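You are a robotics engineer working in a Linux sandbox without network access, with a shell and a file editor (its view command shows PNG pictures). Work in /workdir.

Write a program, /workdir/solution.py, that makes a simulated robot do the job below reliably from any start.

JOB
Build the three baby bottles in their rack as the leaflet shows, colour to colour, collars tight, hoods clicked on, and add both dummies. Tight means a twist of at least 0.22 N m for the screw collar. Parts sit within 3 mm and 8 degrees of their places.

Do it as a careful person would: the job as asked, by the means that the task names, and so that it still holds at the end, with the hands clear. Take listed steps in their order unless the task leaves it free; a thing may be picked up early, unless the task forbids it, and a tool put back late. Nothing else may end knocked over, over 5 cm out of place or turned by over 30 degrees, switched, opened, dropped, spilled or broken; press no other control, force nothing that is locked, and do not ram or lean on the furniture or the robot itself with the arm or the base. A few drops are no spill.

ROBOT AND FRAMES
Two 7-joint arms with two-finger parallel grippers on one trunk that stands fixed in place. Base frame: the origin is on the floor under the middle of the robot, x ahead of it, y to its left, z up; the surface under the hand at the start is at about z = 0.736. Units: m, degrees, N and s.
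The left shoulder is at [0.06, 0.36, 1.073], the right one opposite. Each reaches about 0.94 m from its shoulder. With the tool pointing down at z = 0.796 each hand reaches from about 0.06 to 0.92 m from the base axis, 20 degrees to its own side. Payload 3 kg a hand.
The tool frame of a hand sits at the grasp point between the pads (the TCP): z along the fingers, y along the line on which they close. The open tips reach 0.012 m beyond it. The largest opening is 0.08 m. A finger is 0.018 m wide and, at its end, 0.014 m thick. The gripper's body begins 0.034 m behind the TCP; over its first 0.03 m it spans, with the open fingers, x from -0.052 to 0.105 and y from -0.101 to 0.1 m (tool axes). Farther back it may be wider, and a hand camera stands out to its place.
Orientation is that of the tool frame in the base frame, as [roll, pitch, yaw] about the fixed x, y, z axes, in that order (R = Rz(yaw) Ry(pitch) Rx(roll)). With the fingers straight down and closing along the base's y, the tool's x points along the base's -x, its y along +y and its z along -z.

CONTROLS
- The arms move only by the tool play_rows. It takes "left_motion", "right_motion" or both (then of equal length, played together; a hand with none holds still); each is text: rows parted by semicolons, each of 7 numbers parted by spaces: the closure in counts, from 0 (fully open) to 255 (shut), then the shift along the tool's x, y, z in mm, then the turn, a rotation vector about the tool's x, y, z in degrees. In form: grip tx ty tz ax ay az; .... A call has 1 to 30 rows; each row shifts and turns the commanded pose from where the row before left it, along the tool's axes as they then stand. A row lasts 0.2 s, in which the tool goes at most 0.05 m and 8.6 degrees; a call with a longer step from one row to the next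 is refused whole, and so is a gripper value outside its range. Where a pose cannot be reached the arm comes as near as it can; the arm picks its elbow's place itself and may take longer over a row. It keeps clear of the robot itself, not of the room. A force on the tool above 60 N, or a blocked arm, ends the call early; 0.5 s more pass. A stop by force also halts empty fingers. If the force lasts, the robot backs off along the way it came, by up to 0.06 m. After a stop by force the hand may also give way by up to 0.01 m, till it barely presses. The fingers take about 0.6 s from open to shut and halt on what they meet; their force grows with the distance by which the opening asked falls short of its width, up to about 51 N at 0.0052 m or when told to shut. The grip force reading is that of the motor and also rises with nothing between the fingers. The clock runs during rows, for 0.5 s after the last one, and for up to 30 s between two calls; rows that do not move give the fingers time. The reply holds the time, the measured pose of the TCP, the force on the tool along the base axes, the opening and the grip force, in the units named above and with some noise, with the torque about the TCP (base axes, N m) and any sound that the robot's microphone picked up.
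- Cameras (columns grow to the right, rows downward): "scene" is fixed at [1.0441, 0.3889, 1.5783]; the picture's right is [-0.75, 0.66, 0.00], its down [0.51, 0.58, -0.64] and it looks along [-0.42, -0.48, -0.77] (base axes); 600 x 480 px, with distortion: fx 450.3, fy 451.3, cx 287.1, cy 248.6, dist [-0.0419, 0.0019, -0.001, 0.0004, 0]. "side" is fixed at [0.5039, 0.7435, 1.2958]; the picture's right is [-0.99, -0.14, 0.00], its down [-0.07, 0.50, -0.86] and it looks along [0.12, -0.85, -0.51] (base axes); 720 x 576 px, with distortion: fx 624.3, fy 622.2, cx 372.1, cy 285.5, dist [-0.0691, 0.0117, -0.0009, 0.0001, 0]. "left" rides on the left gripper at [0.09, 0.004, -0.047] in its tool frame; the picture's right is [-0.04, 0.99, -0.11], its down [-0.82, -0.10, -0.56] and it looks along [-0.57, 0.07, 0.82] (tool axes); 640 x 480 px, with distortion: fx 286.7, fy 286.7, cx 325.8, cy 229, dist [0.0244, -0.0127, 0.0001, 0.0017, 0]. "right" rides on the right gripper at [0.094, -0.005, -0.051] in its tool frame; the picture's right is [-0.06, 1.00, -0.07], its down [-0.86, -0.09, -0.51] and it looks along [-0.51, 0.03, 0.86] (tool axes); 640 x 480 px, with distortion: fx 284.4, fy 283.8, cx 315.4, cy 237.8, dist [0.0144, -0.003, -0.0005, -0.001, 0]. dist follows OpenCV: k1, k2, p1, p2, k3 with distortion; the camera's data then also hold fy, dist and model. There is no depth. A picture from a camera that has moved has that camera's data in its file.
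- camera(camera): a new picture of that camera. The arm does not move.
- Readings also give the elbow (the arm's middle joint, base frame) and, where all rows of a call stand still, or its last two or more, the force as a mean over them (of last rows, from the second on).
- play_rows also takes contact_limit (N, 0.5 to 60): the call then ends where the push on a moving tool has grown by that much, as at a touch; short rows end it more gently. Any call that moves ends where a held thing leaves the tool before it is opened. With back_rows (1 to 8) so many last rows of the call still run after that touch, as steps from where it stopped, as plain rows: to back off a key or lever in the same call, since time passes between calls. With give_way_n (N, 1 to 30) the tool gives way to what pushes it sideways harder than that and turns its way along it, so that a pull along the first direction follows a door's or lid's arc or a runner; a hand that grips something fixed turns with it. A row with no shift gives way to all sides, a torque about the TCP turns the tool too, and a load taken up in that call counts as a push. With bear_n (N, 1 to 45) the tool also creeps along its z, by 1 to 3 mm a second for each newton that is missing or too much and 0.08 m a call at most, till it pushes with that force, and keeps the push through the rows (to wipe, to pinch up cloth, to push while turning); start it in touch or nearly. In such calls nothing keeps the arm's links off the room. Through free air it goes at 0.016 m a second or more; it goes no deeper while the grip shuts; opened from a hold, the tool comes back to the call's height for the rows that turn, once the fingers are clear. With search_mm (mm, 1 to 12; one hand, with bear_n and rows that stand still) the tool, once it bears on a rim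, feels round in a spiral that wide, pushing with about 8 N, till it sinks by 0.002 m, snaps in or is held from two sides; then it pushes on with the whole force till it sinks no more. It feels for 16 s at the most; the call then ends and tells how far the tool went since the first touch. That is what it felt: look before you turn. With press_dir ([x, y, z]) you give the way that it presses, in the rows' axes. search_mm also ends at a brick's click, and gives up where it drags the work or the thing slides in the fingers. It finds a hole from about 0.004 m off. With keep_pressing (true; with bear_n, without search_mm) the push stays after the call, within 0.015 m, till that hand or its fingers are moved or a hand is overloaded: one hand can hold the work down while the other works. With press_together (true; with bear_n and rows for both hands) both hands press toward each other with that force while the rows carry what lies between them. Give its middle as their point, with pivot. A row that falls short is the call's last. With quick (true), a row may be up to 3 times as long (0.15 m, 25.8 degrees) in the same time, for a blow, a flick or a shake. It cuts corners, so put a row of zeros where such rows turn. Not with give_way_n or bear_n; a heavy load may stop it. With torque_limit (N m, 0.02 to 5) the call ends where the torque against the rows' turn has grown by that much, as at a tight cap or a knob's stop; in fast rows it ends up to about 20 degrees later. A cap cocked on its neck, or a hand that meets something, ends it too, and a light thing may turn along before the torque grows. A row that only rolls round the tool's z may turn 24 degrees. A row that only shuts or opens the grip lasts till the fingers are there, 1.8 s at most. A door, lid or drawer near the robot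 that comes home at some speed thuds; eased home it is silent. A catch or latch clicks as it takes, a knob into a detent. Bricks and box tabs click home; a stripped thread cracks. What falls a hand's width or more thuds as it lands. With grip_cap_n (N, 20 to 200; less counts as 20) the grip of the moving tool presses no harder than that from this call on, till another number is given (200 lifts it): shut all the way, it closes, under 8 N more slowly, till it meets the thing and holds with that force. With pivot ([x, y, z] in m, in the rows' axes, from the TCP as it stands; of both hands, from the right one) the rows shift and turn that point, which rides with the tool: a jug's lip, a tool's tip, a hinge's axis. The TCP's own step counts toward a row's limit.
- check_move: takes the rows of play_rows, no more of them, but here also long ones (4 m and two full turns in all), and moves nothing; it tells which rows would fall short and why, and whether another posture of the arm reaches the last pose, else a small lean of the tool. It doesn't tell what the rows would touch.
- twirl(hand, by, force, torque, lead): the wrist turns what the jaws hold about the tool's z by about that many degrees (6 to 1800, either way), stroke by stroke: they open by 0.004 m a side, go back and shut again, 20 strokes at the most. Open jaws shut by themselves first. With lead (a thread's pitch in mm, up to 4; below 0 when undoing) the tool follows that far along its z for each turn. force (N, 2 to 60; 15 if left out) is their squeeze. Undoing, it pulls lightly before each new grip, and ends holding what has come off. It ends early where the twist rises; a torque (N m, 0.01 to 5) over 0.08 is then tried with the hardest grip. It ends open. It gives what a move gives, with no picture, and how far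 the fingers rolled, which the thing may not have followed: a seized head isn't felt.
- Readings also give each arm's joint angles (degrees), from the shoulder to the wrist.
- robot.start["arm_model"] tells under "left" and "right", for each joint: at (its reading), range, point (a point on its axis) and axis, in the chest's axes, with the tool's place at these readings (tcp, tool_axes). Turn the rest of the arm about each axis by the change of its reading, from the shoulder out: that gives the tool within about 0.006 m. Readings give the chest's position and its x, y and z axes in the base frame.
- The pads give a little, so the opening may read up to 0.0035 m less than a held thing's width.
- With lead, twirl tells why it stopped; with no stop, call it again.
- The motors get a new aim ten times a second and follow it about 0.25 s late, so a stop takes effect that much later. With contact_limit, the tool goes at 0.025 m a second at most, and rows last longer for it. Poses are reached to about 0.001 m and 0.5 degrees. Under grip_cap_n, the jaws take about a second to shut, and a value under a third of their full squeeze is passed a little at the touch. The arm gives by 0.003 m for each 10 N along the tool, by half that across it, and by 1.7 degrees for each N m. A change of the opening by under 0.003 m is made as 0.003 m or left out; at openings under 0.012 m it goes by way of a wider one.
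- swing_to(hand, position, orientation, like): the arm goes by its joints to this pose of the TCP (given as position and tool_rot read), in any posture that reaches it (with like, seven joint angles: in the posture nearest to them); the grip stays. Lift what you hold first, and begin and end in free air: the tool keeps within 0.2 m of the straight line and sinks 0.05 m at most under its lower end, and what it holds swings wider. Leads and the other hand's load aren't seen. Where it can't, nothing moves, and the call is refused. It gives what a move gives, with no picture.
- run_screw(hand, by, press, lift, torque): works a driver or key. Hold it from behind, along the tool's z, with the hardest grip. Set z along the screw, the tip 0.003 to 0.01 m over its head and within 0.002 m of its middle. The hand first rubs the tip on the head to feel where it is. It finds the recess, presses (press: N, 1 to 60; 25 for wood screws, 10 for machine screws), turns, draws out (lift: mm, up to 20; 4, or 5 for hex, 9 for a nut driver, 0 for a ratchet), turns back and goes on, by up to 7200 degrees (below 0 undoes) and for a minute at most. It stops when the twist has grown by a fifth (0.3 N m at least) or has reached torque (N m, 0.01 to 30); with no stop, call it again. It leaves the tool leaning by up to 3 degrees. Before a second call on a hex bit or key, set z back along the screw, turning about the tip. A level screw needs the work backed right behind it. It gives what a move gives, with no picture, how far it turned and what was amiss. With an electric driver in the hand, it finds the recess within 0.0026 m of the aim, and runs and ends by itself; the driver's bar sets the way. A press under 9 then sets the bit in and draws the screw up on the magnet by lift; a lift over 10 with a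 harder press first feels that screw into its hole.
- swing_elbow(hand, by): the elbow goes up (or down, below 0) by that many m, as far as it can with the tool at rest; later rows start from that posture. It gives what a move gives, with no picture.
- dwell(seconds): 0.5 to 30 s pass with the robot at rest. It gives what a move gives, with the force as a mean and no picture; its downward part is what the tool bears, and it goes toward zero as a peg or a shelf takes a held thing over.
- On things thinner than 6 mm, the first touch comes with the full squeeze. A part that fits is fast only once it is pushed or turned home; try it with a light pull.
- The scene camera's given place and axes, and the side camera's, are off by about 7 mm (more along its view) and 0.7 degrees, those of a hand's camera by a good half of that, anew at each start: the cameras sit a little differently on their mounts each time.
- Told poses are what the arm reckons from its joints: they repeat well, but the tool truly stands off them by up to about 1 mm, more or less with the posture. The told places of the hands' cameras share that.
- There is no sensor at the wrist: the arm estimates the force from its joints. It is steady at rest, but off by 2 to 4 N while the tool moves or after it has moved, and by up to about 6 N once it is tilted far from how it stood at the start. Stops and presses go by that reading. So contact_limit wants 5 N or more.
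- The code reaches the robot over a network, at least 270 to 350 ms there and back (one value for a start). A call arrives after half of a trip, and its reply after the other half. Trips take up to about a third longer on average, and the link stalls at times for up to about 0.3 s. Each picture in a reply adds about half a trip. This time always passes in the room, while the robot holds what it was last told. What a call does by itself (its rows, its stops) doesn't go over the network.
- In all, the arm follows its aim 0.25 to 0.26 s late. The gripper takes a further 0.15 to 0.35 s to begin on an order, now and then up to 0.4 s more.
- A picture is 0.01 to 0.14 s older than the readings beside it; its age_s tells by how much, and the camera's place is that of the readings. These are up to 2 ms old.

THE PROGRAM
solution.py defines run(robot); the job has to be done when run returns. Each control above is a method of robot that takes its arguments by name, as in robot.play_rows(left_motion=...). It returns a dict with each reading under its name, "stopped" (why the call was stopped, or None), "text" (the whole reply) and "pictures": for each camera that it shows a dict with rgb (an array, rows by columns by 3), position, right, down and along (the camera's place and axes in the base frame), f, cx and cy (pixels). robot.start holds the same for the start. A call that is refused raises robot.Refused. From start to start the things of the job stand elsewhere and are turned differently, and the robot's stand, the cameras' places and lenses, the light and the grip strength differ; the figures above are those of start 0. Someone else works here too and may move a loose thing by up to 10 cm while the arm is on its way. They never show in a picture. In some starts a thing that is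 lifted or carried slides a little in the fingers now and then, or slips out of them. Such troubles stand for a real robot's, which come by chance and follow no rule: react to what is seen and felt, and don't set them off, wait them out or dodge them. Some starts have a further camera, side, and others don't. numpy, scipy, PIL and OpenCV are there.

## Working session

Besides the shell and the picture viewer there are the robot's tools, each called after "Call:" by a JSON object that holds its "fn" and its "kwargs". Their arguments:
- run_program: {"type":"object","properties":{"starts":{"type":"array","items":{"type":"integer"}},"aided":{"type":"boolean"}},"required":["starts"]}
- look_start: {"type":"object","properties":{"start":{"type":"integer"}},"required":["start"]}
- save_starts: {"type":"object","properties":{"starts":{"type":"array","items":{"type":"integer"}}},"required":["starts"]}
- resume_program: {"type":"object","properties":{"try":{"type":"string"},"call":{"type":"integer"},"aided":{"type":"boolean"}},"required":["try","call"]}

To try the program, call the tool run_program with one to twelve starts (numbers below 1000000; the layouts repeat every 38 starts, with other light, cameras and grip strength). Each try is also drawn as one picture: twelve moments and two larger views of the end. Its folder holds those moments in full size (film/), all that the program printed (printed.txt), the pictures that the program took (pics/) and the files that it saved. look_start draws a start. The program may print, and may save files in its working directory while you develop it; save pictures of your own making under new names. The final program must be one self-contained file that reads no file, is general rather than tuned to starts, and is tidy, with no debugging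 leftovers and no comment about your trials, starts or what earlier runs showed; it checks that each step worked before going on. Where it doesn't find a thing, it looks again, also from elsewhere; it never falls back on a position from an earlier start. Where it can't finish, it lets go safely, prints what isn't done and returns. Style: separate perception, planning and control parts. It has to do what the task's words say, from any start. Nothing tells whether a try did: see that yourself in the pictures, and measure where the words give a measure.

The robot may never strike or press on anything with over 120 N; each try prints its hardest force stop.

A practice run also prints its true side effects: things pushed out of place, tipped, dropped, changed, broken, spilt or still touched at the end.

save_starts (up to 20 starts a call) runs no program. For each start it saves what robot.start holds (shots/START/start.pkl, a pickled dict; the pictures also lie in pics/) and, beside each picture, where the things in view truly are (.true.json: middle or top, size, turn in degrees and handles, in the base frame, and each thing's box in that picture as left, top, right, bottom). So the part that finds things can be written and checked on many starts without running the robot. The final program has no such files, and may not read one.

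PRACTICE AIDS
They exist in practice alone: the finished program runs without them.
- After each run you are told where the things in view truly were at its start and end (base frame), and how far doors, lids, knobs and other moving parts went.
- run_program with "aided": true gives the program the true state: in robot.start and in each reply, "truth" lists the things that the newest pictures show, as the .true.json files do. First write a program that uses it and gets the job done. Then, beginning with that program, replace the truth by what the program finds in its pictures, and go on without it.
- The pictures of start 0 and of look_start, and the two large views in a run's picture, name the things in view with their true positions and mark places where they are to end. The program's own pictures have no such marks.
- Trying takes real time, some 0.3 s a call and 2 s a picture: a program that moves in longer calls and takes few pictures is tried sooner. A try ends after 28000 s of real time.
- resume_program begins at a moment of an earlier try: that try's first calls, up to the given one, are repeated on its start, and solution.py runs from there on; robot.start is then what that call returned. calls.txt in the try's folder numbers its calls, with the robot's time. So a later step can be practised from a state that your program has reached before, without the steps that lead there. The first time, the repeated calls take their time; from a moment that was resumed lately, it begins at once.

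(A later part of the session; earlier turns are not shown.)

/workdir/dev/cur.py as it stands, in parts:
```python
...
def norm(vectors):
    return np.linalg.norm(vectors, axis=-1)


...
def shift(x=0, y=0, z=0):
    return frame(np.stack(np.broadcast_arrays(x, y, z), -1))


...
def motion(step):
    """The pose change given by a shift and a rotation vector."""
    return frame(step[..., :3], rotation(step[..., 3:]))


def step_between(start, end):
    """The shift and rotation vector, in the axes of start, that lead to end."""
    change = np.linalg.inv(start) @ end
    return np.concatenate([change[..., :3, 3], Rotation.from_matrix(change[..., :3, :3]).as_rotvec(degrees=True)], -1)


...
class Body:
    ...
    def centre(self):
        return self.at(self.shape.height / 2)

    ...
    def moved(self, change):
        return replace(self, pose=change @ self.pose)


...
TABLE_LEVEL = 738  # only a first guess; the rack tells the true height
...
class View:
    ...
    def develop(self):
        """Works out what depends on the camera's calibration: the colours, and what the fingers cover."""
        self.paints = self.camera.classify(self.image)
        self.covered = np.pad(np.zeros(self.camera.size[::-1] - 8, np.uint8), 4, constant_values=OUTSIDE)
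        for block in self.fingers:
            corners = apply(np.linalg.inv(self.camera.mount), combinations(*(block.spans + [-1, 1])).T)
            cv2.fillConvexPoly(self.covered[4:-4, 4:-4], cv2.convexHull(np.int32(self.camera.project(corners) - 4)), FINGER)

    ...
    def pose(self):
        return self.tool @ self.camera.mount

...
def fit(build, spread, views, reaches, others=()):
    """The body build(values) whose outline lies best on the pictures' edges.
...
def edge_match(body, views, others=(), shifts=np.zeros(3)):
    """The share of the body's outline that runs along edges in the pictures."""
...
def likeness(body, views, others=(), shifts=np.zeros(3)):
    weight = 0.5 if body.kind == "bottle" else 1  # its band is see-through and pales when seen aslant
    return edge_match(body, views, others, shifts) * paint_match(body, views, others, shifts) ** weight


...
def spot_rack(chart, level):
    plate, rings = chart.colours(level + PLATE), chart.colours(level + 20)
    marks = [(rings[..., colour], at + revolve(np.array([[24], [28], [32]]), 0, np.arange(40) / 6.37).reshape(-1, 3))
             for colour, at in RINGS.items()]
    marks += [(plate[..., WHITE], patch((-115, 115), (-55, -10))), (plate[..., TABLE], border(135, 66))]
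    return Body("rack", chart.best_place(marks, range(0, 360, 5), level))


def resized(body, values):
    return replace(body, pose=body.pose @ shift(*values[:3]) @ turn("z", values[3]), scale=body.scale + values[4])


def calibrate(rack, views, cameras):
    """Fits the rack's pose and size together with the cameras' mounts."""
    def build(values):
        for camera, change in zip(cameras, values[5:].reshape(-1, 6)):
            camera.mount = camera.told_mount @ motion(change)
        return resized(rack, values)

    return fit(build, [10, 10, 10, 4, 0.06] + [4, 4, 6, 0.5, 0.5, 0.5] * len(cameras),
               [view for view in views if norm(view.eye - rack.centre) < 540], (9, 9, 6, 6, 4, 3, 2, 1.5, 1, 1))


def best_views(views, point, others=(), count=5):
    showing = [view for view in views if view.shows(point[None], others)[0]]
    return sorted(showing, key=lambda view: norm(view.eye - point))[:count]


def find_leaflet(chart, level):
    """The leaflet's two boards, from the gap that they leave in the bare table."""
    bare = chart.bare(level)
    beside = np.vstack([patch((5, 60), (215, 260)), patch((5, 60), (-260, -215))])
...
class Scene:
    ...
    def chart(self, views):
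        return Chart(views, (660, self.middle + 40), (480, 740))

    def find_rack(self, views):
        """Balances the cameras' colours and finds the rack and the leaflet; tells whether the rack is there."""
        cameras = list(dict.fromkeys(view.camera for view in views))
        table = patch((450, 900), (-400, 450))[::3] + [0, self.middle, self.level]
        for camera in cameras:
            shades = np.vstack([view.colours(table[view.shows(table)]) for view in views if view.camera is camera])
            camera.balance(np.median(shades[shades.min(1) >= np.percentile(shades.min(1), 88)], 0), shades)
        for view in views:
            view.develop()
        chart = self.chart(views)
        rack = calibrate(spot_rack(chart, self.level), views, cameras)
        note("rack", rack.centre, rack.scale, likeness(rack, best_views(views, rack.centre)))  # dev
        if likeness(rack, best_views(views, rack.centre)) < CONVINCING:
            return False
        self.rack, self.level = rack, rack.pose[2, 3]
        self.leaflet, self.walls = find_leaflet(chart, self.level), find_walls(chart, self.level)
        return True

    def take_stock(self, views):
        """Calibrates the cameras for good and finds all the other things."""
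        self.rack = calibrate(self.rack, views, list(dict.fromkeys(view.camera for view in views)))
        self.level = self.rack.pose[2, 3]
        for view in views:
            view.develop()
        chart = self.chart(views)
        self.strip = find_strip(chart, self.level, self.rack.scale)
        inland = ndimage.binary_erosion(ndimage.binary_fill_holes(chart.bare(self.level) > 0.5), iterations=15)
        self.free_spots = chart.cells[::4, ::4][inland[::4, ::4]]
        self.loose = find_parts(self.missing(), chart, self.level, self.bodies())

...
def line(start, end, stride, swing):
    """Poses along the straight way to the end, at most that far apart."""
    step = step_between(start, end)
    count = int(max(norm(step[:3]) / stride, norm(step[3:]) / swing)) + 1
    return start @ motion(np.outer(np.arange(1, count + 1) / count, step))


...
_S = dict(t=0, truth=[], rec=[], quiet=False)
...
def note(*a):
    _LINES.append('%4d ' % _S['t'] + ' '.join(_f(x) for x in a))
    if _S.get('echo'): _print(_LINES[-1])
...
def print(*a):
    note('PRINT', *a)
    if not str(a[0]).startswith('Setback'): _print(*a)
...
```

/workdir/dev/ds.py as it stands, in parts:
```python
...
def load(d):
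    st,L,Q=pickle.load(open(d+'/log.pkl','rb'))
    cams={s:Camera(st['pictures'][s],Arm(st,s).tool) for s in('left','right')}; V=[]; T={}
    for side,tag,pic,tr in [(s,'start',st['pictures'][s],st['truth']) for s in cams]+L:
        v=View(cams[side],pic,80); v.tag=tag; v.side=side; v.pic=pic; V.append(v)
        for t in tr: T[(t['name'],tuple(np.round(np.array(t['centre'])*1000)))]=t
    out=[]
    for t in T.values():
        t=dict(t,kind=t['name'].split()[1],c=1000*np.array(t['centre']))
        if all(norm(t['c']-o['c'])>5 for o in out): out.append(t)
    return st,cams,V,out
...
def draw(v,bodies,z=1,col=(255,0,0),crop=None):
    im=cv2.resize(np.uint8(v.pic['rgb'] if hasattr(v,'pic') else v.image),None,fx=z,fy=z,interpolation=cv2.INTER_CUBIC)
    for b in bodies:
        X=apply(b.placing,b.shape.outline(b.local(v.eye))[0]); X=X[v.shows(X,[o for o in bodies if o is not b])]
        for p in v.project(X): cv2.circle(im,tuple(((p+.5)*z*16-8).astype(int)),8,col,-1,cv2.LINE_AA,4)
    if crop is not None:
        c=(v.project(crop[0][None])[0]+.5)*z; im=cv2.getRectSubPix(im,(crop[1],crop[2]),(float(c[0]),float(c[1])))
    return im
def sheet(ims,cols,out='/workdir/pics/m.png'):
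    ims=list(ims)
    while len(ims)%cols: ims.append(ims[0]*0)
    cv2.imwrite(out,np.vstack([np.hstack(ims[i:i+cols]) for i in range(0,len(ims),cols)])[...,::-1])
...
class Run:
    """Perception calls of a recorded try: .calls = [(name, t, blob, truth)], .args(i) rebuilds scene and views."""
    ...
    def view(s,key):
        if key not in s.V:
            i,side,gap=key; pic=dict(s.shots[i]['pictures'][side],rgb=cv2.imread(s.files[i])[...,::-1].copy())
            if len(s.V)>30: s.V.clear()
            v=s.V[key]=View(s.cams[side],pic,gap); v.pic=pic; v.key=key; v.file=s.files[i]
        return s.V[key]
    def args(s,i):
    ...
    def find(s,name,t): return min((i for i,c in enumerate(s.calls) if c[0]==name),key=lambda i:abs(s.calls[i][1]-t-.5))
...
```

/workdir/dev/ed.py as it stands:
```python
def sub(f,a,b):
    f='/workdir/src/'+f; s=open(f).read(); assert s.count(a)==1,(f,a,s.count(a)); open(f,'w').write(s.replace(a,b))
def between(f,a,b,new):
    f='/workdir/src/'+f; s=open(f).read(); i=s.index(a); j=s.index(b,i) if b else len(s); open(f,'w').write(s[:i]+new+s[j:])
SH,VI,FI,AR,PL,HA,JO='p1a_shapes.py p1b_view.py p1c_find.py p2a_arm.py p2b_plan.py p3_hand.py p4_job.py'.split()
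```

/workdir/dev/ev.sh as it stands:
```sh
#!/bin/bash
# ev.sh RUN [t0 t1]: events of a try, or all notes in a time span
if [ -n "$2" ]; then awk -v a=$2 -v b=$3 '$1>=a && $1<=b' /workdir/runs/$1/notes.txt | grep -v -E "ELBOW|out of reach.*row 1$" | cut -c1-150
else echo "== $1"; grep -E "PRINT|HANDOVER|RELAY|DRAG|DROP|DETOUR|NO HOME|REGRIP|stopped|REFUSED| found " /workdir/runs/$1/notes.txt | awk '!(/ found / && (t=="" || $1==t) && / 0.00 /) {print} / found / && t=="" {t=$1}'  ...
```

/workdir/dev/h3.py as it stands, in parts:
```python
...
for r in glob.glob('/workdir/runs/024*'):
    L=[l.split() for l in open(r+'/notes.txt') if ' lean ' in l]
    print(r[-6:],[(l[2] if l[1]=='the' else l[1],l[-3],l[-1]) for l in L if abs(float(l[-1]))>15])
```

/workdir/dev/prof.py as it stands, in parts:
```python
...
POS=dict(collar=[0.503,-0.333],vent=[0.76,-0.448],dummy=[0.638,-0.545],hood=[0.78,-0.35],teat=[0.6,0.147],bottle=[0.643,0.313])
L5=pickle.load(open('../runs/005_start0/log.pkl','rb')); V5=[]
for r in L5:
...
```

```bash
cd /workdir/dev; for s in 14 16 17 18; do ./ev.sh 026_start$s | grep -v -E "slipped out|All three|left the tool" | cut -c1-105; done; ./ev.sh 026_start19 | grep -v -E "slipped out|All three|left the tool" | cut -c1-105 | head -40
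```

```text
== 026_start14
  96 found dummy [401.4 -471.4 767.5] 0.51 0.43 leans true[-0.4 -0.6 -1.5] t0
 184 found green bottle [731.2 184.7 797.6] 0.00 0.61 stands true[-0.2 0.3 -1.6] t0
 233 DROP yellow bottle [681.5 31.9 1007.4] 9
 253 found yellow bottle [703.8 89.2 797.4] 0.00 0.61 stands true[0.2 0.8 -1.4] t0
 359 found vent [661.2 -121.5 757.2] 74.8 0.47 lies true[-0.2 0.5 -0.2] t75
 424 DROP vent [607.7 -117.1 957.0] 25
 521 found vent [760.2 -302.0 757.2] 75.0 0.39 leans true[-0.2 -0.0 -0.2] t75
 521 DRAG vent right [765.1 -291.5 787.8] [-48.3 12.9 0.0] 0.00
 592 DRAG vent right [765.2 -291.7 786.8] [-48.3 12.9 0.0] 0.00
 632 found vent [749.5 -302.5 757.1] 75.5 0.40 leans true[0.5 -0.5 -0.1] t75
 632 DRAG vent right [752.3 -291.2 787.6] [-48.3 -12.9 0.0] 0.00
 693 found vent [733.9 -312.0 757.1] 76.1 0.40 leans true[0.1 -0.0 -0.1] t75
 693 DRAG vent right [732.6 -300.2 787.5] [-43.3 -25.0 0.0] 0.00
 754 found vent [726.2 -321.7 757.3] 75.5 0.41 leans true[0.8 -0.3 -0.3] t75
 835 DROP teat [689.1 200.6 891.1] 2
 854 found teat [758.6 346.8 754.6] 112.1 0.67 lies true[-0.6 1.2 0.4] t110
 929 HANDOVER teat left 16.4 -110 112.1
1323 DROP yellow collar [655.7 -71.3 922.4] 6
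1342 found yellow hood [698.0 -121.4 764.3] 0.00 0.56 stands 
1342 found yellow collar [727.9 -86.2 766.0] 91.7 0.41 leans 
1342 DRAG yellow collar right [730.3 -86.5 798.9] [12.9 48.3 0.0] 0.00
1410 found yellow collar [724.6 -87.2 765.6] 91.3 0.37 leans 
1410 DRAG yellow collar right [726.9 -88.5 798.5] [12.9 48.3 0.0] 0.00
1458 found yellow collar [732.5 -54.0 767.7] 111.8 0.46 lies 
1458 HANDOVER collar right 66.4 -110 111.8
1708 found blue hood [473.8 -193.2 766.4] 113.5 0.55 lies true[0.2 0.2 -0.4] t113
1708 HANDOVER hood left 18.8 -120 113.5
1793 found blue hood [488.2 162.5 764.0] 0.00 0.62 stands true[-0.2 0.5 0.0] t0
1852 DROP green hood [618.0 -34.3 945.6] 5
1875 found green hood [523.7 22.0 766.2] 113.3 0.44 lies true[1.3 -0.0 -0.2] t113
1875 HANDOVER hood left 22.1 -110 113.3
2100 DROP dummy [521.8 -245.7 940.3] 11
2119 found dummy [507.1 -234.7 765.3] 180.0 0.65 lies true[-0.1 0.7 0.7] t180
2119 HANDOVER dummy left 51.0 180 180.0
== 026_start16
 152 DROP blue bottle [469.2 117.7 917.5] 10
 323 DROP vent [632.2 210.7 943.0] 9
 345 found vent [612.4 363.4 743.8] 75.0 0.49 lies true[-0.4 0.6 -0.8] t75
 345 HANDOVER vent left 14.9 -70 75.0
 471 DROP teat [662.3 371.9 875.6] 3
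 494 found teat [687.8 504.4 750.1] 0.00 0.59 stands true[0.2 -0.4 -0.1] t0
 862 DROP yellow collar [631.3 210.5 942.5] 21
 890 found yellow collar [703.3 109.6 743.0] 180.0 0.50 lies 
 890 HANDOVER collar left 49.7 180 180.0
1224 DROP yellow hood [665.4 147.5 929.6] 17
1256 found yellow hood [661.4 166.4 760.5] 94.1 0.39 leans 
1256 DRAG yellow hood left [665.8 158.1 797.2] [0.0 -50.0 0.0] 30.0
1317 found yellow hood [663.0 116.1 756.5] 0.00 0.50 stands 
1388 DROP dummy [538.6 93.4 843.5] 7
== 026_start17
 201 DROP yellow bottle [575.9 93.3 912.7] 14
 278 DROP vent [613.0 170.2 937.0] 2
 301 found vent [759.8 143.4 753.2] 76.6 0.33 leans true[-0.8 -0.4 -0.2] t75
 335 ! vent green: the part is not where it was.
 353 found vent [806.3 -113.9 753.4] 75.0 0.42 leans true[-0.3 -0.1 -0.4] t75
 503 DROP teat [613.2 171.0 909.1] 2
 527 found teat [666.8 134.9 759.3] 0.00 0.51 stands true[-1.8 0.1 -0.3] t0
 659  REGRIP 5.30
 801 ! collar blue: the collar does not get tight.
 831  REGRIP 5.30
1079 DROP yellow collar [574.7 95.7 936.7] 8
1140  REGRIP 5.30
1272 DROP blue hood [657.2 243.3 936.3] 12
1395 ! hood blue: the part is not where it was.
1501 ! hood blue: the part is nowhere to be seen.
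1723 DROP dummy [552.3 154.8 924.0] 22
1751 found dummy [415.2 190.4 754.0] 59.7 0.56 lies true[-2.2 0.6 1.0] t59
1941 found vent [562.4 -284.7 768.8] 180.0 0.29 leans 
1941 found blue hood [654.2 234.3 868.7] 33.5 0.16 leans true[-0.2 0.7 5.3] t25
1941 HANDOVER vent right 13.1 -170 180.0
1982 ! vent blue: the part is not where it was.
2001 found vent [592.0 -245.5 763.0] 134.6 0.32 leans 
2001 HANDOVER vent right 30.5 -130 134.6
2033 ! vent blue: the part is not where it was.
2053 found vent [631.8 -203.8 769.6] 180.0 0.31 leans 
2053 HANDOVER vent right 19.4 -180 180.0
2081 ! vent blue: the part is not where it was.
2227 found vent [700.0 -127.6 762.6] 180.0 0.27 leans 
2227 HANDOVER vent right 18.4 180 180.0
2267 ! vent blue: the part is not where it was.
2359 found vent [605.6 -237.6 764.1] 132.0 0.26 leans 
2359 HANDOVER vent right 19.7 130 132.0
2398 ! vent blue: the part is not where it was.
2494 PRINT Not done: the vent blue; the teat at the blue ring; the collar at the blue ring; the hood at t
== 026_start18
 140 DROP blue bottle [647.1 -72.0 999.5] 11
 159 found teat [608.1 155.8 768.4] 0.00 0.60 stands true[0.9 -0.8 -0.4] t0
 159 found blue bottle [649.8 78.3 774.0] 90.2 0.67 lies true[-0.8 -1.3 -0.0] t90
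 159 RELAY bottle left 53.6 -60 [660.0 87.9 802.1]
 353 DROP vent [637.4 -138.0 945.6] 8
 481 found vent [704.2 -296.3 773.3] 135.8 0.51 lies true[-0.2 0.3 0.7] t134
 481 HANDOVER vent right 16.9 140 135.8
 689 DROP teat [483.4 -0.4 925.6] 5
 712 found teat [664.0 154.8 768.0] 0.00 0.61 stands true[1.0 -0.8 -0.0] t0
1073 DROP yellow collar [482.2 0.3 954.0] 17
1197 DROP blue hood [633.4 -190.6 919.9] 2
1221 found blue hood [595.1 -284.4 768.8] 0.00 0.67 stands true[-0.1 0.4 0.2] t0
1408 DROP dummy [625.9 -2.7 899.3] 18
1428 found dummy [650.5 61.5 764.3] 59.4 0.65 lies true[0.5 0.5 -0.3] t59
1456 ! dummy 1: the fingers missed the part.
1477 found dummy [401.7 -541.3 770.2] 180.0 0.72 lies true[-0.7 0.3 0.8] t180
1518 HANDOVER dummy right 48.1 -170 180.0
== 026_start19
 130 DROP blue bottle [678.9 -16.7 995.5] 5
 150 found blue bottle [602.7 98.1 763.3] 90.1 0.49 lies true[0.3 -2.1 0.7] t90
 150 found teat [622.4 140.1 756.3] 0.68 0.34 leans true[-0.4 -1.1 0.7] t0
 150 RELAY bottle right 46.6 -52 [520.0 2.5 793.5]
 297 found green bottle [764.1 140.6 794.9] 0.00 0.57 stands true[-0.1 -0.6 -1.9] t0
 425 DROP vent [737.5 -256.2 923.9] 3
 446 found vent [710.6 -246.4 750.6] 75.1 0.43 lies true[-0.6 -0.6 -0.6] t75
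 492 DRAG vent right [707.7 -234.8 785.6] [0.0 -50.0 0.0] 30.0
 531 DRAG vent right [708.3 -234.8 785.0] [12.9 -48.3 0.0] 30.0
 572 DRAG vent right [708.1 -234.9 785.1] [12.9 -48.3 0.0] 30.0
 612 DRAG vent right [708.0 -235.0 785.3] [12.9 -48.3 0.0] 30.0
 653 DRAG vent right [707.6 -234.9 784.7] [12.9 -48.3 0.0] 30.0
 695 HANDOVER vent right 82.3 -80 76.0
 983 DROP green collar [664.9 -111.1 953.4] 11
1141 DROP blue hood [689.6 -168.2 949.3] 7
1164 found blue hood [435.3 -255.8 760.8] 113.2 0.41 leans true[-1.3 0.8 -1.8] t113
1164 HANDOVER hood right 66.6 -120 113.2
1182 ! hood blue: the part is not where it was.
1197 found yellow hood [395.1 -304.6 757.4] 0.00 0.54 stands 
1272 found blue hood [434.4 -256.7 759.3] 114.1 0.22 leans true[-0.4 1.7 -0.3] t113
1272 HANDOVER hood right 93.5 -120 114.1
1305 ! hood blue: the part is not where it was.
1399 ! hood blue: the part is nowhere to be seen.
1529 found blue hood [434.2 -256.8 759.2] 113.7 0.14 leans true[-0.2 1.8 -0.2] t113
1529 HANDOVER hood right 90.3 -120 113.7
1564 ! hood blue: the part is not where it was.
1656 ! hood blue: the part is nowhere to be seen.
1719 ! hood green: something is in the fingers' way.
1773 ! hood green: something is in the fingers' way.
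1827 ! hood green: something is in the fingers' way.
1880 ! hood green: something is in the fingers' way.
1937 ! hood green: something is in the fingers' way.
1991 ! hood green: something is in the fingers' way.
2051 DROP dummy [619.7 -55.0 853.6] 18
2179 DROP teat [603.0 -135.0 900.9] 2
2203 found teat [450.4 19.8 749.6] 110.3 0.47 lies true[-1.4 0.2 -1.6] t110
2203 HANDOVER teat left 18.3 -110 110.3
2278 ! teat yellow: the other hand missed the part.
2315 found teat [467.8 -37.8 747.5] 110.6 0.57 lies true[0.2 -0.2 0.5] t110
```

```bash
cd /workdir/dev; export OMP_NUM_THREADS=1 OPENBLAS_NUM_THREADS=1; grep -H " rack \[" ../runs/02[3-6]*/notes.txt | grep -E "[0-9] rack" | sed 's#../runs/##; s#/notes.txt##' | cut -c1-80; cat > h7.py <<'E'
from ds import *
R=Run('026_start12'); cur._S['echo']=1
(sc,V),k=R.args(R.find('find_rack',0))
for c in R.cams.values(): c.mount=c.told_mount
for v in V: v.develop()
ch=sc.chart(V); r0=spot_rack(ch,sc.level); print(r0.centre,np.degrees(np.arctan2(r0.pose[1,0],r0.pose[0,0])))
sc.find_rack(V); print([step_between(c.told_mount,c.mount) for c in R.cams.values()])
W=best_views(V,sc.rack.centre,count=6)
sheet([draw(v,[sc.rack],1.5,crop=(sc.rack.centre,400,330)) for v in W],3)
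E
python3 h7.py
```

```text
023_start0:  41 rack [716.9 -33.4 754.0] 1.00 0.60
023_start10:  44 rack [593.9 -122.7 749.6] 0.94 0.48
023_start2:  42 rack [602.5 -128.4 754.9] 1.06 0.52
023_start20:  43 rack [793.3 132.8 756.1] 1.05 0.56
023_start25:  43 rack [592.7 278.5 767.1] 0.97 0.55
023_start30:  41 rack [726.7 35.6 757.8] 0.99 0.67
023_start35:  47 rack [583.9 255.2 757.5] 0.97 0.48
023_start4:  42 rack [663.6 33.5 758.3] 1.01 0.49
024_start3:  41 rack [702.7 53.2 754.7] 0.97 0.52
024_start5:  42 rack [591.9 127.7 756.6] 0.94 0.51
024_start6:  41 rack [624.6 -102.7 756.9] 0.95 0.51
024_start7:  41 rack [605.3 68.3 751.6] 1.02 0.54
024_start8:  40 rack [516.2 13.2 762.1] 1.00 0.53
024_start9:  41 rack [597.1 53.3 766.4] 0.95 0.46
025_start3:  42 rack [702.6 53.3 755.6] 0.96 0.52
025_start5:  42 rack [591.9 127.6 755.1] 0.94 0.51
025_start9:  41 rack [597.0 53.6 766.6] 0.95 0.46
026_start12:  43 rack [544.4 102.0 747.5] 0.96 0.40
026_start14:  42 rack [593.9 -27.4 759.5] 0.97 0.59
026_start16:  42 rack [561.1 145.5 751.2] 1.03 0.54
026_start17:  43 rack [596.0 177.4 759.5] 0.94 0.61
026_start18:  44 rack [574.7 -17.8 765.7] 1.00 0.50
026_start19:  42 rack [642.9 -108.2 758.4] 1.07 0.59
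[545.    99.75 755.25] -90.00000000000001
   0 rack [544.4 102.0 747.5] 0.96 0.40
[array([-3.55, -4.73,  5.42,  0.39,  0.26, -0.58]), array([ 2.17, -5.13,  3.18,  0.44,  0.44, -0.19])]
```

View /workdir/pics/m.png

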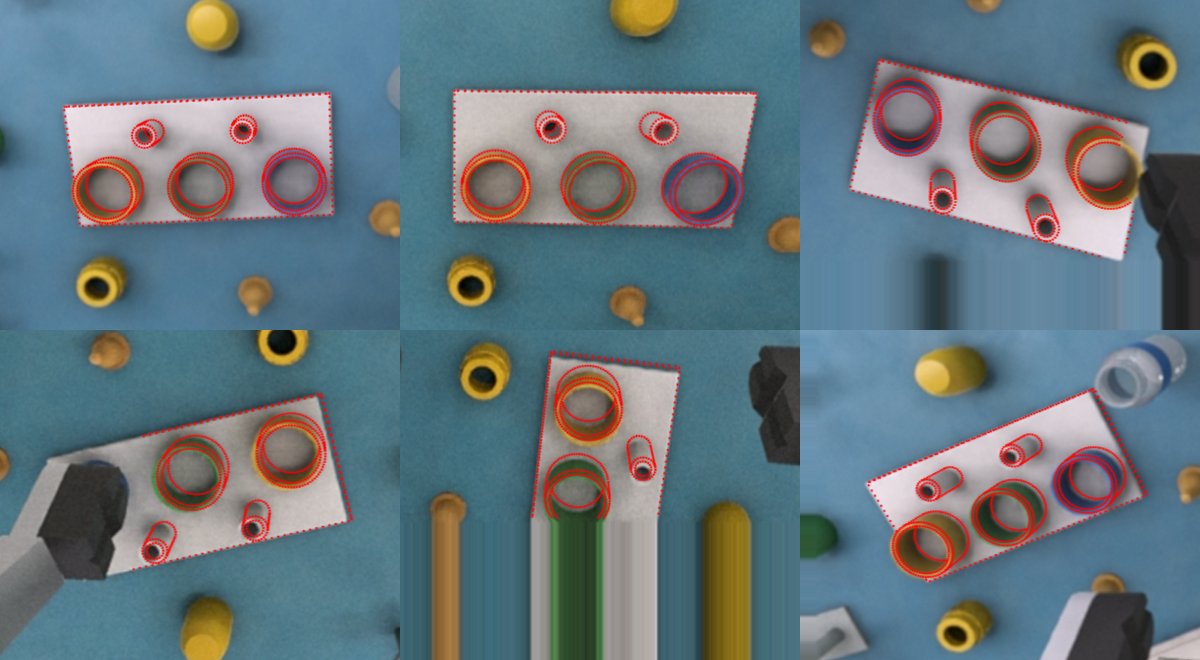

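```bash
cd /workdir/dev; export OMP_NUM_THREADS=1 OPENBLAS_NUM_THREADS=1; cat > h7.py <<'E'
from ds import *
R=Run('026_start12')
(sc,V),k=R.args(R.find('take_stock',0)); C=list(R.cams.values())
for c in C: c.mount=c.told_mount
for v in V: v.develop()
r0=spot_rack(sc.chart(V[:10]),738)
for dz,s in ((0,1),(7,.95),(-8,1.05)):
  for W in (V[:10],V):
    r=calibrate(replace(r0.moved(shift(z=dz)),scale=s),W,C)
    print(dz,s,len(W),r.centre,round(r.scale,3),round(likeness(r,best_views(W,r.centre)),2),[step_between(c.told_mount,c.mount) for c in C])
    print('   ',[(v.key[1][0],round(float(edge_match(r,[v])),2)) for v in W])
print([R.shots[v.key[0]]['pictures'][v.key[1]].get('age_s') for v in V])
E
python3 h7.py
```

```text
0 1 10 [544.4  101.98 747.52] 0.957 0.4 [array([-3.55, -4.73,  5.42,  0.39,  0.26, -0.58]), array([ 2.17, -5.13,  3.18,  0.44,  0.44, -0.19])]
    [('l', 0.74), ('l', 0.63), ('l', 0.72), ('l', 0.35), ('l', 0.73), ('r', 0.76), ('r', 0.51), ('r', 0.52), ('r', 0.36), ('r', 0.49)]
0 1 20 [544.27 103.26 761.88] 0.942 0.59 [array([-2.15, -5.62, -0.55, -0.17,  0.08, -0.35]), array([ 3.87, -4.27, -3.01,  0.12,  0.54,  0.14])]
    [('l', 0.74), ('l', 0.73), ('l', 0.74), ('l', 0.4), ('l', 0.73), ('r', 0.75), ('r', 0.73), ('r', 0.73), ('r', 0.7), ('r', 0.66), ('r', 0.75), ('r', 0.72), ('r', 0.77), ('r', 0.72), ('r', 0.75), ('l', 0.8), ('l', 0.76), ('l', 0.75), ('l', 0.74), ('l', 0.77)]
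7 0.95 10 [544.39 103.35 758.83] 0.943 0.47 [array([-2.72, -5.24,  1.75, -0.06,  0.16, -0.38]), array([ 4.95, -1.86, -1.75,  0.53,  0.36,  0.12])]
    [('l', 0.74), ('l', 0.73), ('l', 0.74), ('l', 0.39), ('l', 0.73), ('r', 0.75), ('r', 0.74), ('r', 0.73), ('r', 0.7), ('r', 0.67)]
7 0.95 20 [544.27 103.26 761.89] 0.942 0.59 [array([-2.16, -5.62, -0.55, -0.17,  0.08, -0.35]), array([ 3.86, -4.28, -3.  ,  0.12,  0.54,  0.14])]
    [('l', 0.74), ('l', 0.73), ('l', 0.74), ('l', 0.4), ('l', 0.73), ('r', 0.75), ('r', 0.73), ('r', 0.73), ('r', 0.7), ('r', 0.66), ('r', 0.75), ('r', 0.72), ('r', 0.77), ('r', 0.72), ('r', 0.75), ('l', 0.8), ('l', 0.76), ('l', 0.75), ('l', 0.74), ('l', 0.77)]
-8 1.05 10 [544.5  102.6  748.97] 0.971 0.33 [array([ 0.4 , -4.3 ,  0.05,  0.31, -0.1 ,  0.07]), array([ 1.49, -4.64, -3.  ,  0.55,  0.39,  0.44])]
    [('l', 0.74), ('l', 0.46), ('l', 0.53), ('l', 0.45), ('l', 0.6), ('r', 0.75), ('r', 0.37), ('r', 0.3), ('r', 0.19), ('r', 0.39)]
-8 1.05 20 [544.23 103.76 736.15] 0.975 0.3 [array([ -2.24, -10.61,  15.73,  -0.17,   0.25,   0.04]), array([  2.97, -12.47,  14.91,  -0.18,   0.85,  -0.43])]
    [('l', 0.68), ('l', 0.52), ('l', 0.57), ('l', 0.29), ('l', 0.72), ('r', 0.66), ('r', 0.33), ('r', 0.43), ('r', 0.51), ('r', 0.65), ('r', 0.21), ('r', 0.26), ('r', 0.62), ('r', 0.21), ('r', 0.64), ('l', 0.81), ('l', 0.24), ('l', 0.75), ('l', 0.26), ('l', 0.27)]
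[0.024, 0.02, 0.048, 0.027, 0.043, 0.038, 0.034, 0.027, 0.018, 0.018, 0.032, 0.035, 0.047, 0.039, 0.026, 0.035, 0.028, 0.035, 0.026, 0.021]
```

```bash
cd /workdir/dev; export OMP_NUM_THREADS=1 OPENBLAS_NUM_THREADS=1; cat > h8.py <<'E'
from ds import *
from multiprocessing import Pool
def cal(rack,views,cameras,stages):
    views=[view for view in views if norm(view.eye - rack.centre) < 540]
    def build(values):
        for camera, change in zip(cameras, values[5:].reshape(-1, 6)): camera.mount = camera.told_mount @ motion(change)
        return resized(rack, values)
    for f,reaches in stages:
        rack=fit(build,[10,10,10,4,.06]+list(f*np.array([4,4,6,.5,.5,.5]*2)),views,reaches)
    return rack,float(edge_match(rack,views))
def one(d):
    R=Run(d); (sc,V),k=R.args(R.find('take_stock',0)); C=list(R.cams.values()); out=d[-11:]
    for c in C: c.mount=c.told_mount
    r0=spot_rack(sc.chart(V[:10]),738); t0=time.time()
    for stages in ([(1,(9,9,6,6,4,3,2,1.5,1,1))],[(.03,(12,12,9,9)),(1,(6,6,4,3,2,1.5,1,1))]):
        out+=' |'
        for dz,s in ((0,1),(8,.94),(-8,1.07),(8,1.07),(-8,.94)):
            r,e=cal(replace(r0.moved(shift(z=dz)),scale=s),V,C,stages); out+=' %d/%.2f'%(r.centre[2],e)
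    return out+' %d'%(time.time()-t0)
for r in Pool(2).imap(one,sorted(glob.glob('/workdir/runs/02[46]*'))): print(r)
E
python3 h8.py
```

```text
/024_start3 | 756/0.72 756/0.72 756/0.72 756/0.72 756/0.72 | 756/0.72 756/0.72 756/0.72 756/0.72 756/0.72 17
/024_start5 | 756/0.73 756/0.73 756/0.73 756/0.73 756/0.73 | 756/0.73 756/0.73 756/0.73 756/0.73 756/0.73 19
/024_start6 | 755/0.75 755/0.75 755/0.75 755/0.75 755/0.75 | 755/0.75 755/0.75 755/0.75 755/0.75 755/0.75 19
/024_start7 | 752/0.73 752/0.73 752/0.73 757/0.65 752/0.73 | 752/0.73 752/0.73 752/0.73 752/0.73 752/0.73 18
/024_start8 | 761/0.75 761/0.76 761/0.75 761/0.76 761/0.75 | 761/0.75 761/0.76 761/0.75 761/0.76 761/0.75 19
/024_start9 | 765/0.74 765/0.74 759/0.64 765/0.74 765/0.66 | 765/0.74 765/0.74 765/0.74 765/0.74 765/0.74 20
026_start12 | 761/0.75 761/0.75 736/0.46 761/0.75 738/0.49 | 761/0.75 761/0.75 741/0.42 761/0.75 743/0.41 18
026_start14 | 762/0.75 762/0.75 762/0.75 762/0.75 762/0.75 | 762/0.75 762/0.75 762/0.75 762/0.75 762/0.75 18
026_start16 | 748/0.75 748/0.75 748/0.75 748/0.75 748/0.75 | 748/0.75 748/0.75 748/0.75 748/0.75 748/0.75 20
026_start17 | 758/0.73 758/0.73 758/0.73 758/0.72 758/0.73 | 758/0.72 758/0.72 758/0.72 758/0.72 758/0.72 20
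026_start18 | 767/0.77 767/0.77 752/0.50 767/0.77 745/0.42 | 767/0.77 767/0.77 767/0.77 767/0.77 752/0.42 19
026_start19 | 755/0.75 755/0.75 755/0.75 755/0.75 755/0.70 | 755/0.74 755/0.75 755/0.75 755/0.75 755/0.75 19
```

```bash
cd /workdir/dev; export OMP_NUM_THREADS=1 OPENBLAS_NUM_THREADS=1; cat > e33.py <<'E'
from ed import *
between(VI,'def calibrate(rack',None,'''def calibrate(rack, views, cameras):
    """Fits the rack's pose and size together with the cameras' mounts; the best of several first guesses wins."""
    def build(guess, values):
        for camera, change in zip(cameras, values[5:].reshape(-1, 6)):
            camera.mount = camera.told_mount @ motion(change)
        return resized(guess, values)

    views, results = [view for view in views if norm(view.eye - rack.centre) < 540], []
    for level, scale in [(rack.pose[2, 3], rack.scale), *itertools.product((TABLE_LEVEL - 7, TABLE_LEVEL + 9), (0.95, 1.06))]:
        guess = replace(rack.moved(shift(z=level - rack.pose[2, 3])), scale=scale)
        fitted = fit(partial(build, guess), [10, 10, 10, 4, 0.06] + [4, 4, 6, 0.5, 0.5, 0.5] * len(cameras), views,
                     (9, 9, 6, 6, 4, 3, 2, 1.5, 1, 1))
        results.append((edge_match(fitted, views), fitted, [camera.mount for camera in cameras]))
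    _, rack, mounts = max(results, key=lambda result: result[0])
    note(" calibrated", rack.centre, rack.scale, np.array([100 * result[0] for result in results]))  # dev
    for camera, mount in zip(cameras, mounts):
        camera.mount = mount
    return rack
''')
E
python3 e33.py; ./ev.sh 026_start17 640 900 | cut -c1-175 | head -70
```

```text
 642  rack [-0.2 -0.1 -0.1 0.0] 0.53 
 642  sight blue collar [-0.7 0.1 -0.2] 0.27 0.48 true[0.1 0.9 2.2] t0
 642  covers blue collar 0.63 0.08
 648  rack [-0.2 1.4 -0.0 -0.1] 0.61 
 648  aim bottle [-1.1 0.4 -0.0] 0.55 0.63 true[1.2 2.0 -2.1] t0
 648  sight blue collar [-0.2 0.4 0.5] 0.68 0.49 true[-1.7 1.0 1.5] t0
 648  covers blue collar 0.61 0.21
 659  REGRIP 5.30
 669  run 240 6.42 6.25 4.05 37.2 b -41 rel 44 dz 54
 682  run 240 3.75 3.55 0.95 37.2 b -42 rel 283 dz 51
 695  run 240 1.09 1.65 0.65 37.2 b 156 rel 0 dz 50
 729  twist 0.31 [25, 48, 36, 31, 37, 47, 44, 36, 25, 36, 49] [-9, 12, 6, 17] 9.02 43.5 4.24 -0.10 b 128 rel 21 dz 50
 758  twist 0.10 [28, 34, 36, 33, 44, 31, 23, 37, 37, 36, 14] [21, 28, 26, 13] 8.56 54.0 4.04 -1.30 b 80 rel 20 dz 50
 768  run 240 0 0.15 -0.15 37.5 b -159 rel 20 dz 50
 801  twist 0.20 [39, 33, 41, 43, 46, 48, 44, 33, 43, 56, 47] [26, 26, 16, 31] 13.6 51.2 3.88 -0.50 b 155 rel 21 dz 50
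 801 PRINT Setback with the collar at the blue ring: the collar does not get tight.
 817  rack [-0.0 0.5 1.2 -0.6] 0.46 
 817  track green collar [-0.1 1.3 0.1] 0.00 0.63
 817  sight blue collar [-0.5 0.2 -5.5] 2.54 0.46 true[0.4 -0.0 0.3] t0
 817  covers blue collar 0.53 0.25
 817  sight teat [0.4 -0.2 -1.7] 1.60 0.41 true[-2.3 0.5 2.3] t0
 817  covers teat 0.37 0.11
 825  rack [-0.0 0.9 -0.7 -0.4] 0.63 
 825  aim bottle [-1.1 -0.5 0.0] 0.53 0.62 true[1.3 2.1 -1.7] t0
 825  sight blue collar [0.8 0.1 -6.2] 0.86 0.54 true[-2.1 0.8 1.8] t0
 825  covers blue collar 0.58 0.06
 831  REGRIP 5.30
 840  run 240 0.00 0.40 -0.70 37.2 b -94 rel 20 dz 50
 855  run 240 0 -0.10 -0.50 37.2 b 26 rel 20 dz 50
 870  run 240 0 -0.60 -0.50 37.2 b 147 rel 21 dz 50
```

```bash
cd /workdir/dev; export OMP_NUM_THREADS=1 OPENBLAS_NUM_THREADS=1; grep -h " twist " ../runs/026_start1[4679]/notes.txt ../runs/026_start18/notes.txt | cut -c1-150; cat > h9.py <<'E'
from ds import *
import matplotlib; matplotlib.use('Agg'); import matplotlib.pyplot as P
E
python3 h9.py 2>&1 | tail -1; cat > h9.py <<'E'
from ds import *
ims=[]
for r,t0,t1 in (('026_start17',640,1000),('026_start18',760,1120),('026_start14',1020,1380)):
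    R=Run(r); im=np.full((300,1400,3),255,np.uint8)
    for y in (0,.2,.4): cv2.line(im,(0,int(200-300*y)),(1400,int(200-300*y)),(200,200,200))
    for n,k,x in R.rec:
        if n=='play_rows' and x and t0<x['time_s']<t1:
            s='left' if 'left_motion' in k else 'right'; shut=k[s+'_motion'].startswith('255')
            col=(255,0,0) if shut and x[s+'_force'][2]>30 else (0,160,0) if shut else (0,0,255)
            cv2.circle(im,(int((x['time_s']-t0)/(t1-t0)*1400),int(200-300*x[s+'_ft_torque'][2])),3,col,-1)
    ims.append(im)
sheet(ims,1)
E
python3 h9.py
```

```text
1186  twist 0.36 [15, 15, 14, 41, 28, 34, 42, 28, 26, 27, 32] [2, 0, -11, -14] 10.7 45.2 3.25 -0.60 b 19 rel 302 dz 52
1298  twist 0.34 [9, 5, 24, 18, 28, 36, 20, 35, 38, 35, 46] [-3, 2, -2, -7] 9.60 44.3 3.76 -0.60 b -130 rel 323 dz 52
1642  twist 0.21 [16, 7, 19, 24, 31, 32, 34, 17, 28, 28, 19] [-3, 13, 3, 5] 9.73 46.1 3.64 -0.40 b -122
1669  twist 0.38 [28, 13, 27, 24, 33, 54, 41, 48, 44, 32, 38] [0, 0, 2, -3] 10.7 52.5 4.05 -0.80 b -169
 719  twist 0.32 [26, 21, 28, 37, 41, 42, 39, 46, 48, 43, 42] [7, 12, 13, 2] 9.23 43.5 3.64 -0.80 b 31 rel 97 dz 55
 834  twist 0.38 [21, 18, 11, 42, 42, 31, 35, 55, 45, 28, 41] [4, 4, -2, -11] 10.6 45.4 3.29 -1.20 b -145 rel 298 dz 55
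1081  twist 0.31 [11, -6, 11, 32, 47, 45, 35, 37, 49, 38, 53] [-1, 16, 10, 6] 11.7 47.8 3.86 -1.10 b -26
1109  twist 0.45 [41, 30, 40, 40, 40, 32, 53, 56, 59, 56, 44] [2, 8, 3, -5] 7.71 54.6 4.54 -1.30 b -75
 729  twist 0.31 [25, 48, 36, 31, 37, 47, 44, 36, 25, 36, 49] [-9, 12, 6, 17] 9.02 43.5 4.24 -0.10 b 128 rel 21 dz 50
 758  twist 0.10 [28, 34, 36, 33, 44, 31, 23, 37, 37, 36, 14] [21, 28, 26, 13] 8.56 54.0 4.04 -1.30 b 80 rel 20 dz 50
 801  twist 0.20 [39, 33, 41, 43, 46, 48, 44, 33, 43, 56, 47] [26, 26, 16, 31] 13.6 51.2 3.88 -0.50 b 155 rel 21 dz 50
 904  twist 0.34 [28, 50, 38, 52, 49, 55, 44, 63, 46, 49, 48] [8, 28, 22, 3] 11.0 44.5 4.38 -1.10 b 99 rel 21 dz 50
1023  twist 0.24 [9, 1, 18, 23, 14, 11, 8, 13, 9, 28, 25] [-3, -1, -19, -7] 6.82 42.2 5.37 -0.10 b -163 rel 229 dz 50
1050  twist 0.31 [21, 8, 25, 8, 22, 16, 1, 21, 38, 28, 38] [-7, -1, -12, -17] 11.1 48.4 4.59 -0.70 b 150 rel 230 dz 50
1184  twist 0.17 [35, 26, 42, 39, 47, 42, 19, 37, 41, 53, 56] [36, 28, 17, 17] 11.4 45.2 3.79 -0.10 b 41
1212  twist 0.26 [41, 38, 41, 33, 49, 52, 60, 43, 56, 23, 27] [7, 23, 17, 18] 10.9 53.0 3.79 -0.50 b -6
1252  twist 0.29 [46, 38, 46, 45, 44, 45, 50, 28, 52, 52, 52] [23, 2, 20, 24] 12.7 52.9 3.18 -1.70 b 69
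 955  twist 0.42 [19, 15, 19, 21, 38, 28, 46, 45, 53, 28, 28] [-11, -10, -12, 2] 10.3 42.9 3.91 -1.20 b 159 rel 251 dz 57
1089  twist 0.31 [15, 31, 25, 3, 34, 40, 35, 43, 36, 42, 48] [6, 13, 3, -8] 6.90 43.7 5.44 -0.10 b -4 rel 243 dz 57
1116  twist 0.60 [45, 42, 71, 57, 40, 63, 85, 65, 56, 50, 55] [-3, -4, 0, 7] 10.7 53.9 3.16 -0.60 b -51 rel 243 dz 57
3119  twist 0.37 [11, 10, -16, 12, 40, 49, 33, 38, 51, 27, 35] [-19, 2, -3, -9] 11.4 42.9 4.53 -0.60 b 143
 872  twist 0.19 [13, 9, -1, 8, 16, 20, 23, 28, 12, 17, 24] [2, 4, -3, -15] 7.93 44.3 4.80 -0.70 b -20 rel 194 dz 53
 901  twist 0.35 [36, 16, 25, 32, 26, 36, 31, 31, 22, 23, 22] [-1, -7, -5, -17] 7.88 49.6 5.25 -0.50 b -70 rel 193 dz 53
1021  twist 0.28 [-6, -1, -12, 12, 28, 8, 30, 28, 22, 30, 28] [-9, -7, -13, -4] 9.10 46.0 3.03 -0.40 b -155 rel 338 dz 53
1047  twist 0.30 [20, 25, 21, 23, 17, 20, 16, 23, 26, 32, 33] [-4, 2, -12, -14] 12.0 49.9 3.81 -1.00 b 162 rel 338 dz 53
1175  twist 0.32 [6, -4, 7, 35, 13, 24, 33, 28, 19, 22, 14] [-4, -4, -18, -16] 5.57 42.5 5.74 0.50 b -135
ModuleNotFoundError: No module named 'matplotlib'
```

View /workdir/pics/m.png

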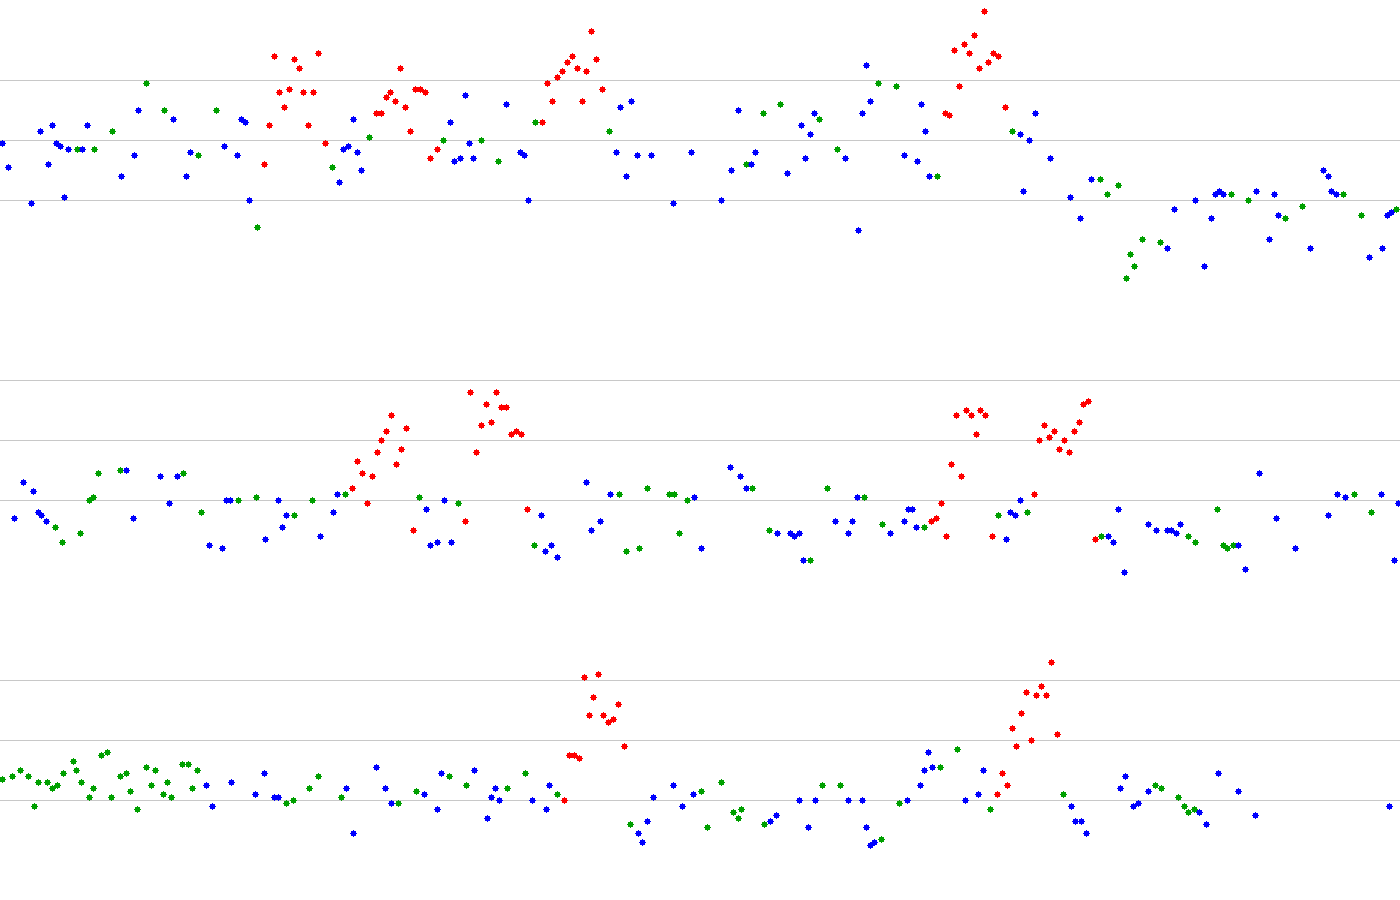

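```bash
cd /workdir/dev; export OMP_NUM_THREADS=1 OPENBLAS_NUM_THREADS=1; for d in ../runs/02[346]_*; do echo "$(basename $d) $(grep -E '^ *[0-9]+ rack' $d/notes.txt | awk '{print $6}') $(grep ' twist ' $d/notes.txt | awk '{s+=$3; printf "%s ",$3} END {if (NR) printf " mean %.2f", s/NR}')"; done; awk '$0 ~ /88[0-9]\.|89[0-9]\./' ../runs/026_start17/calls.txt | cut -c1-190 | head -14
cat > ../solution.py <<'E'
import numpy as np
def run(robot):
    side = 'left' if robot.start['left_force'][2] > 25 else 'right'
    def rows(r, **k): return robot.play_rows(**{side + '_motion': '; '.join('255 0 0 0 0 0 %g' % a for a in r)}, **k)
    def tz(r): return int(100 * r[side + '_ft_torque'][2])
    for n in range(6):
        r = rows([2, 2] if n < 3 else [8], bear_n=45)
        print('turn', tz(r), [tz(robot.dwell(seconds=s)) for s in (0.5, 0.5, 1, 2, 4)], np.round(r[side + '_force']))
    for lim in (0.2, 0.3, 0.4, 0.5, 0.2, 0.3, 0.4, 0.5):
        r0 = rows([-0.7], bear_n=45); j0 = r0[side + '_joint angles'][6]
        r = rows([1] * 12, bear_n=45, torque_limit=lim)
        print('limit', lim, tz(r0), tz(r), round(r[side + '_joint angles'][6] - j0, 1), str(r['stopped'])[:130])
E
```

```text
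023_start0 1.00 0.30 0.33 0.28 0.44 0.23 0.47  mean 0.34
023_start10 0.94 0.50 0.24 0.29 0.12 0.35  mean 0.30
023_start2 1.06 0.37 0.30 0.24 0.32 0.26 0.30  mean 0.30
023_start20 1.05 0.38 0.20 0.21 0.33 0.36  mean 0.30
023_start25 0.97 0.42 0.35 0.38  mean 0.38
023_start30 0.99 0.35 0.25 0.47 0.33  mean 0.35
023_start35 0.97 0.28 0.23 0.28 0.34 0.31 0.43  mean 0.31
023_start4 1.01 0.33 0.28 0.45 0.33  mean 0.35
024_start3 0.97 
024_start5 0.94 0.44 0.46  mean 0.45
024_start6 0.95 0.23 0.29 0.20 0.32  mean 0.26
024_start7 1.02 0.31 0.44 0.39  mean 0.38
024_start8 1.00 0.46 0.40 0.44  mean 0.43
024_start9 0.95 
026_start12 0.96 
026_start14 0.97 0.36 0.34 0.21 0.38  mean 0.32
026_start16 1.03 0.32 0.38 0.31 0.45  mean 0.36
026_start17 0.94 0.31 0.10 0.20 0.34 0.24 0.31 0.17 0.26 0.29  mean 0.25
026_start18 1.00 0.19 0.35 0.28 0.30 0.32  mean 0.29
026_start19 1.07 0.42 0.31 0.60 0.37  mean 0.43
420 881.1 s play_rows
421 883.0 s play_rows
422 884.2 s play_rows
423 885.4 s play_rows
424 886.7 s play_rows
425 887.9 s play_rows
426 889.3 s play_rows
427 890.5 s play_rows
428 891.8 s play_rows
429 893.1 s play_rows
430 894.3 s play_rows
431 895.5 s play_rows
432 896.8 s play_rows
433 898.5 s play_rows
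```

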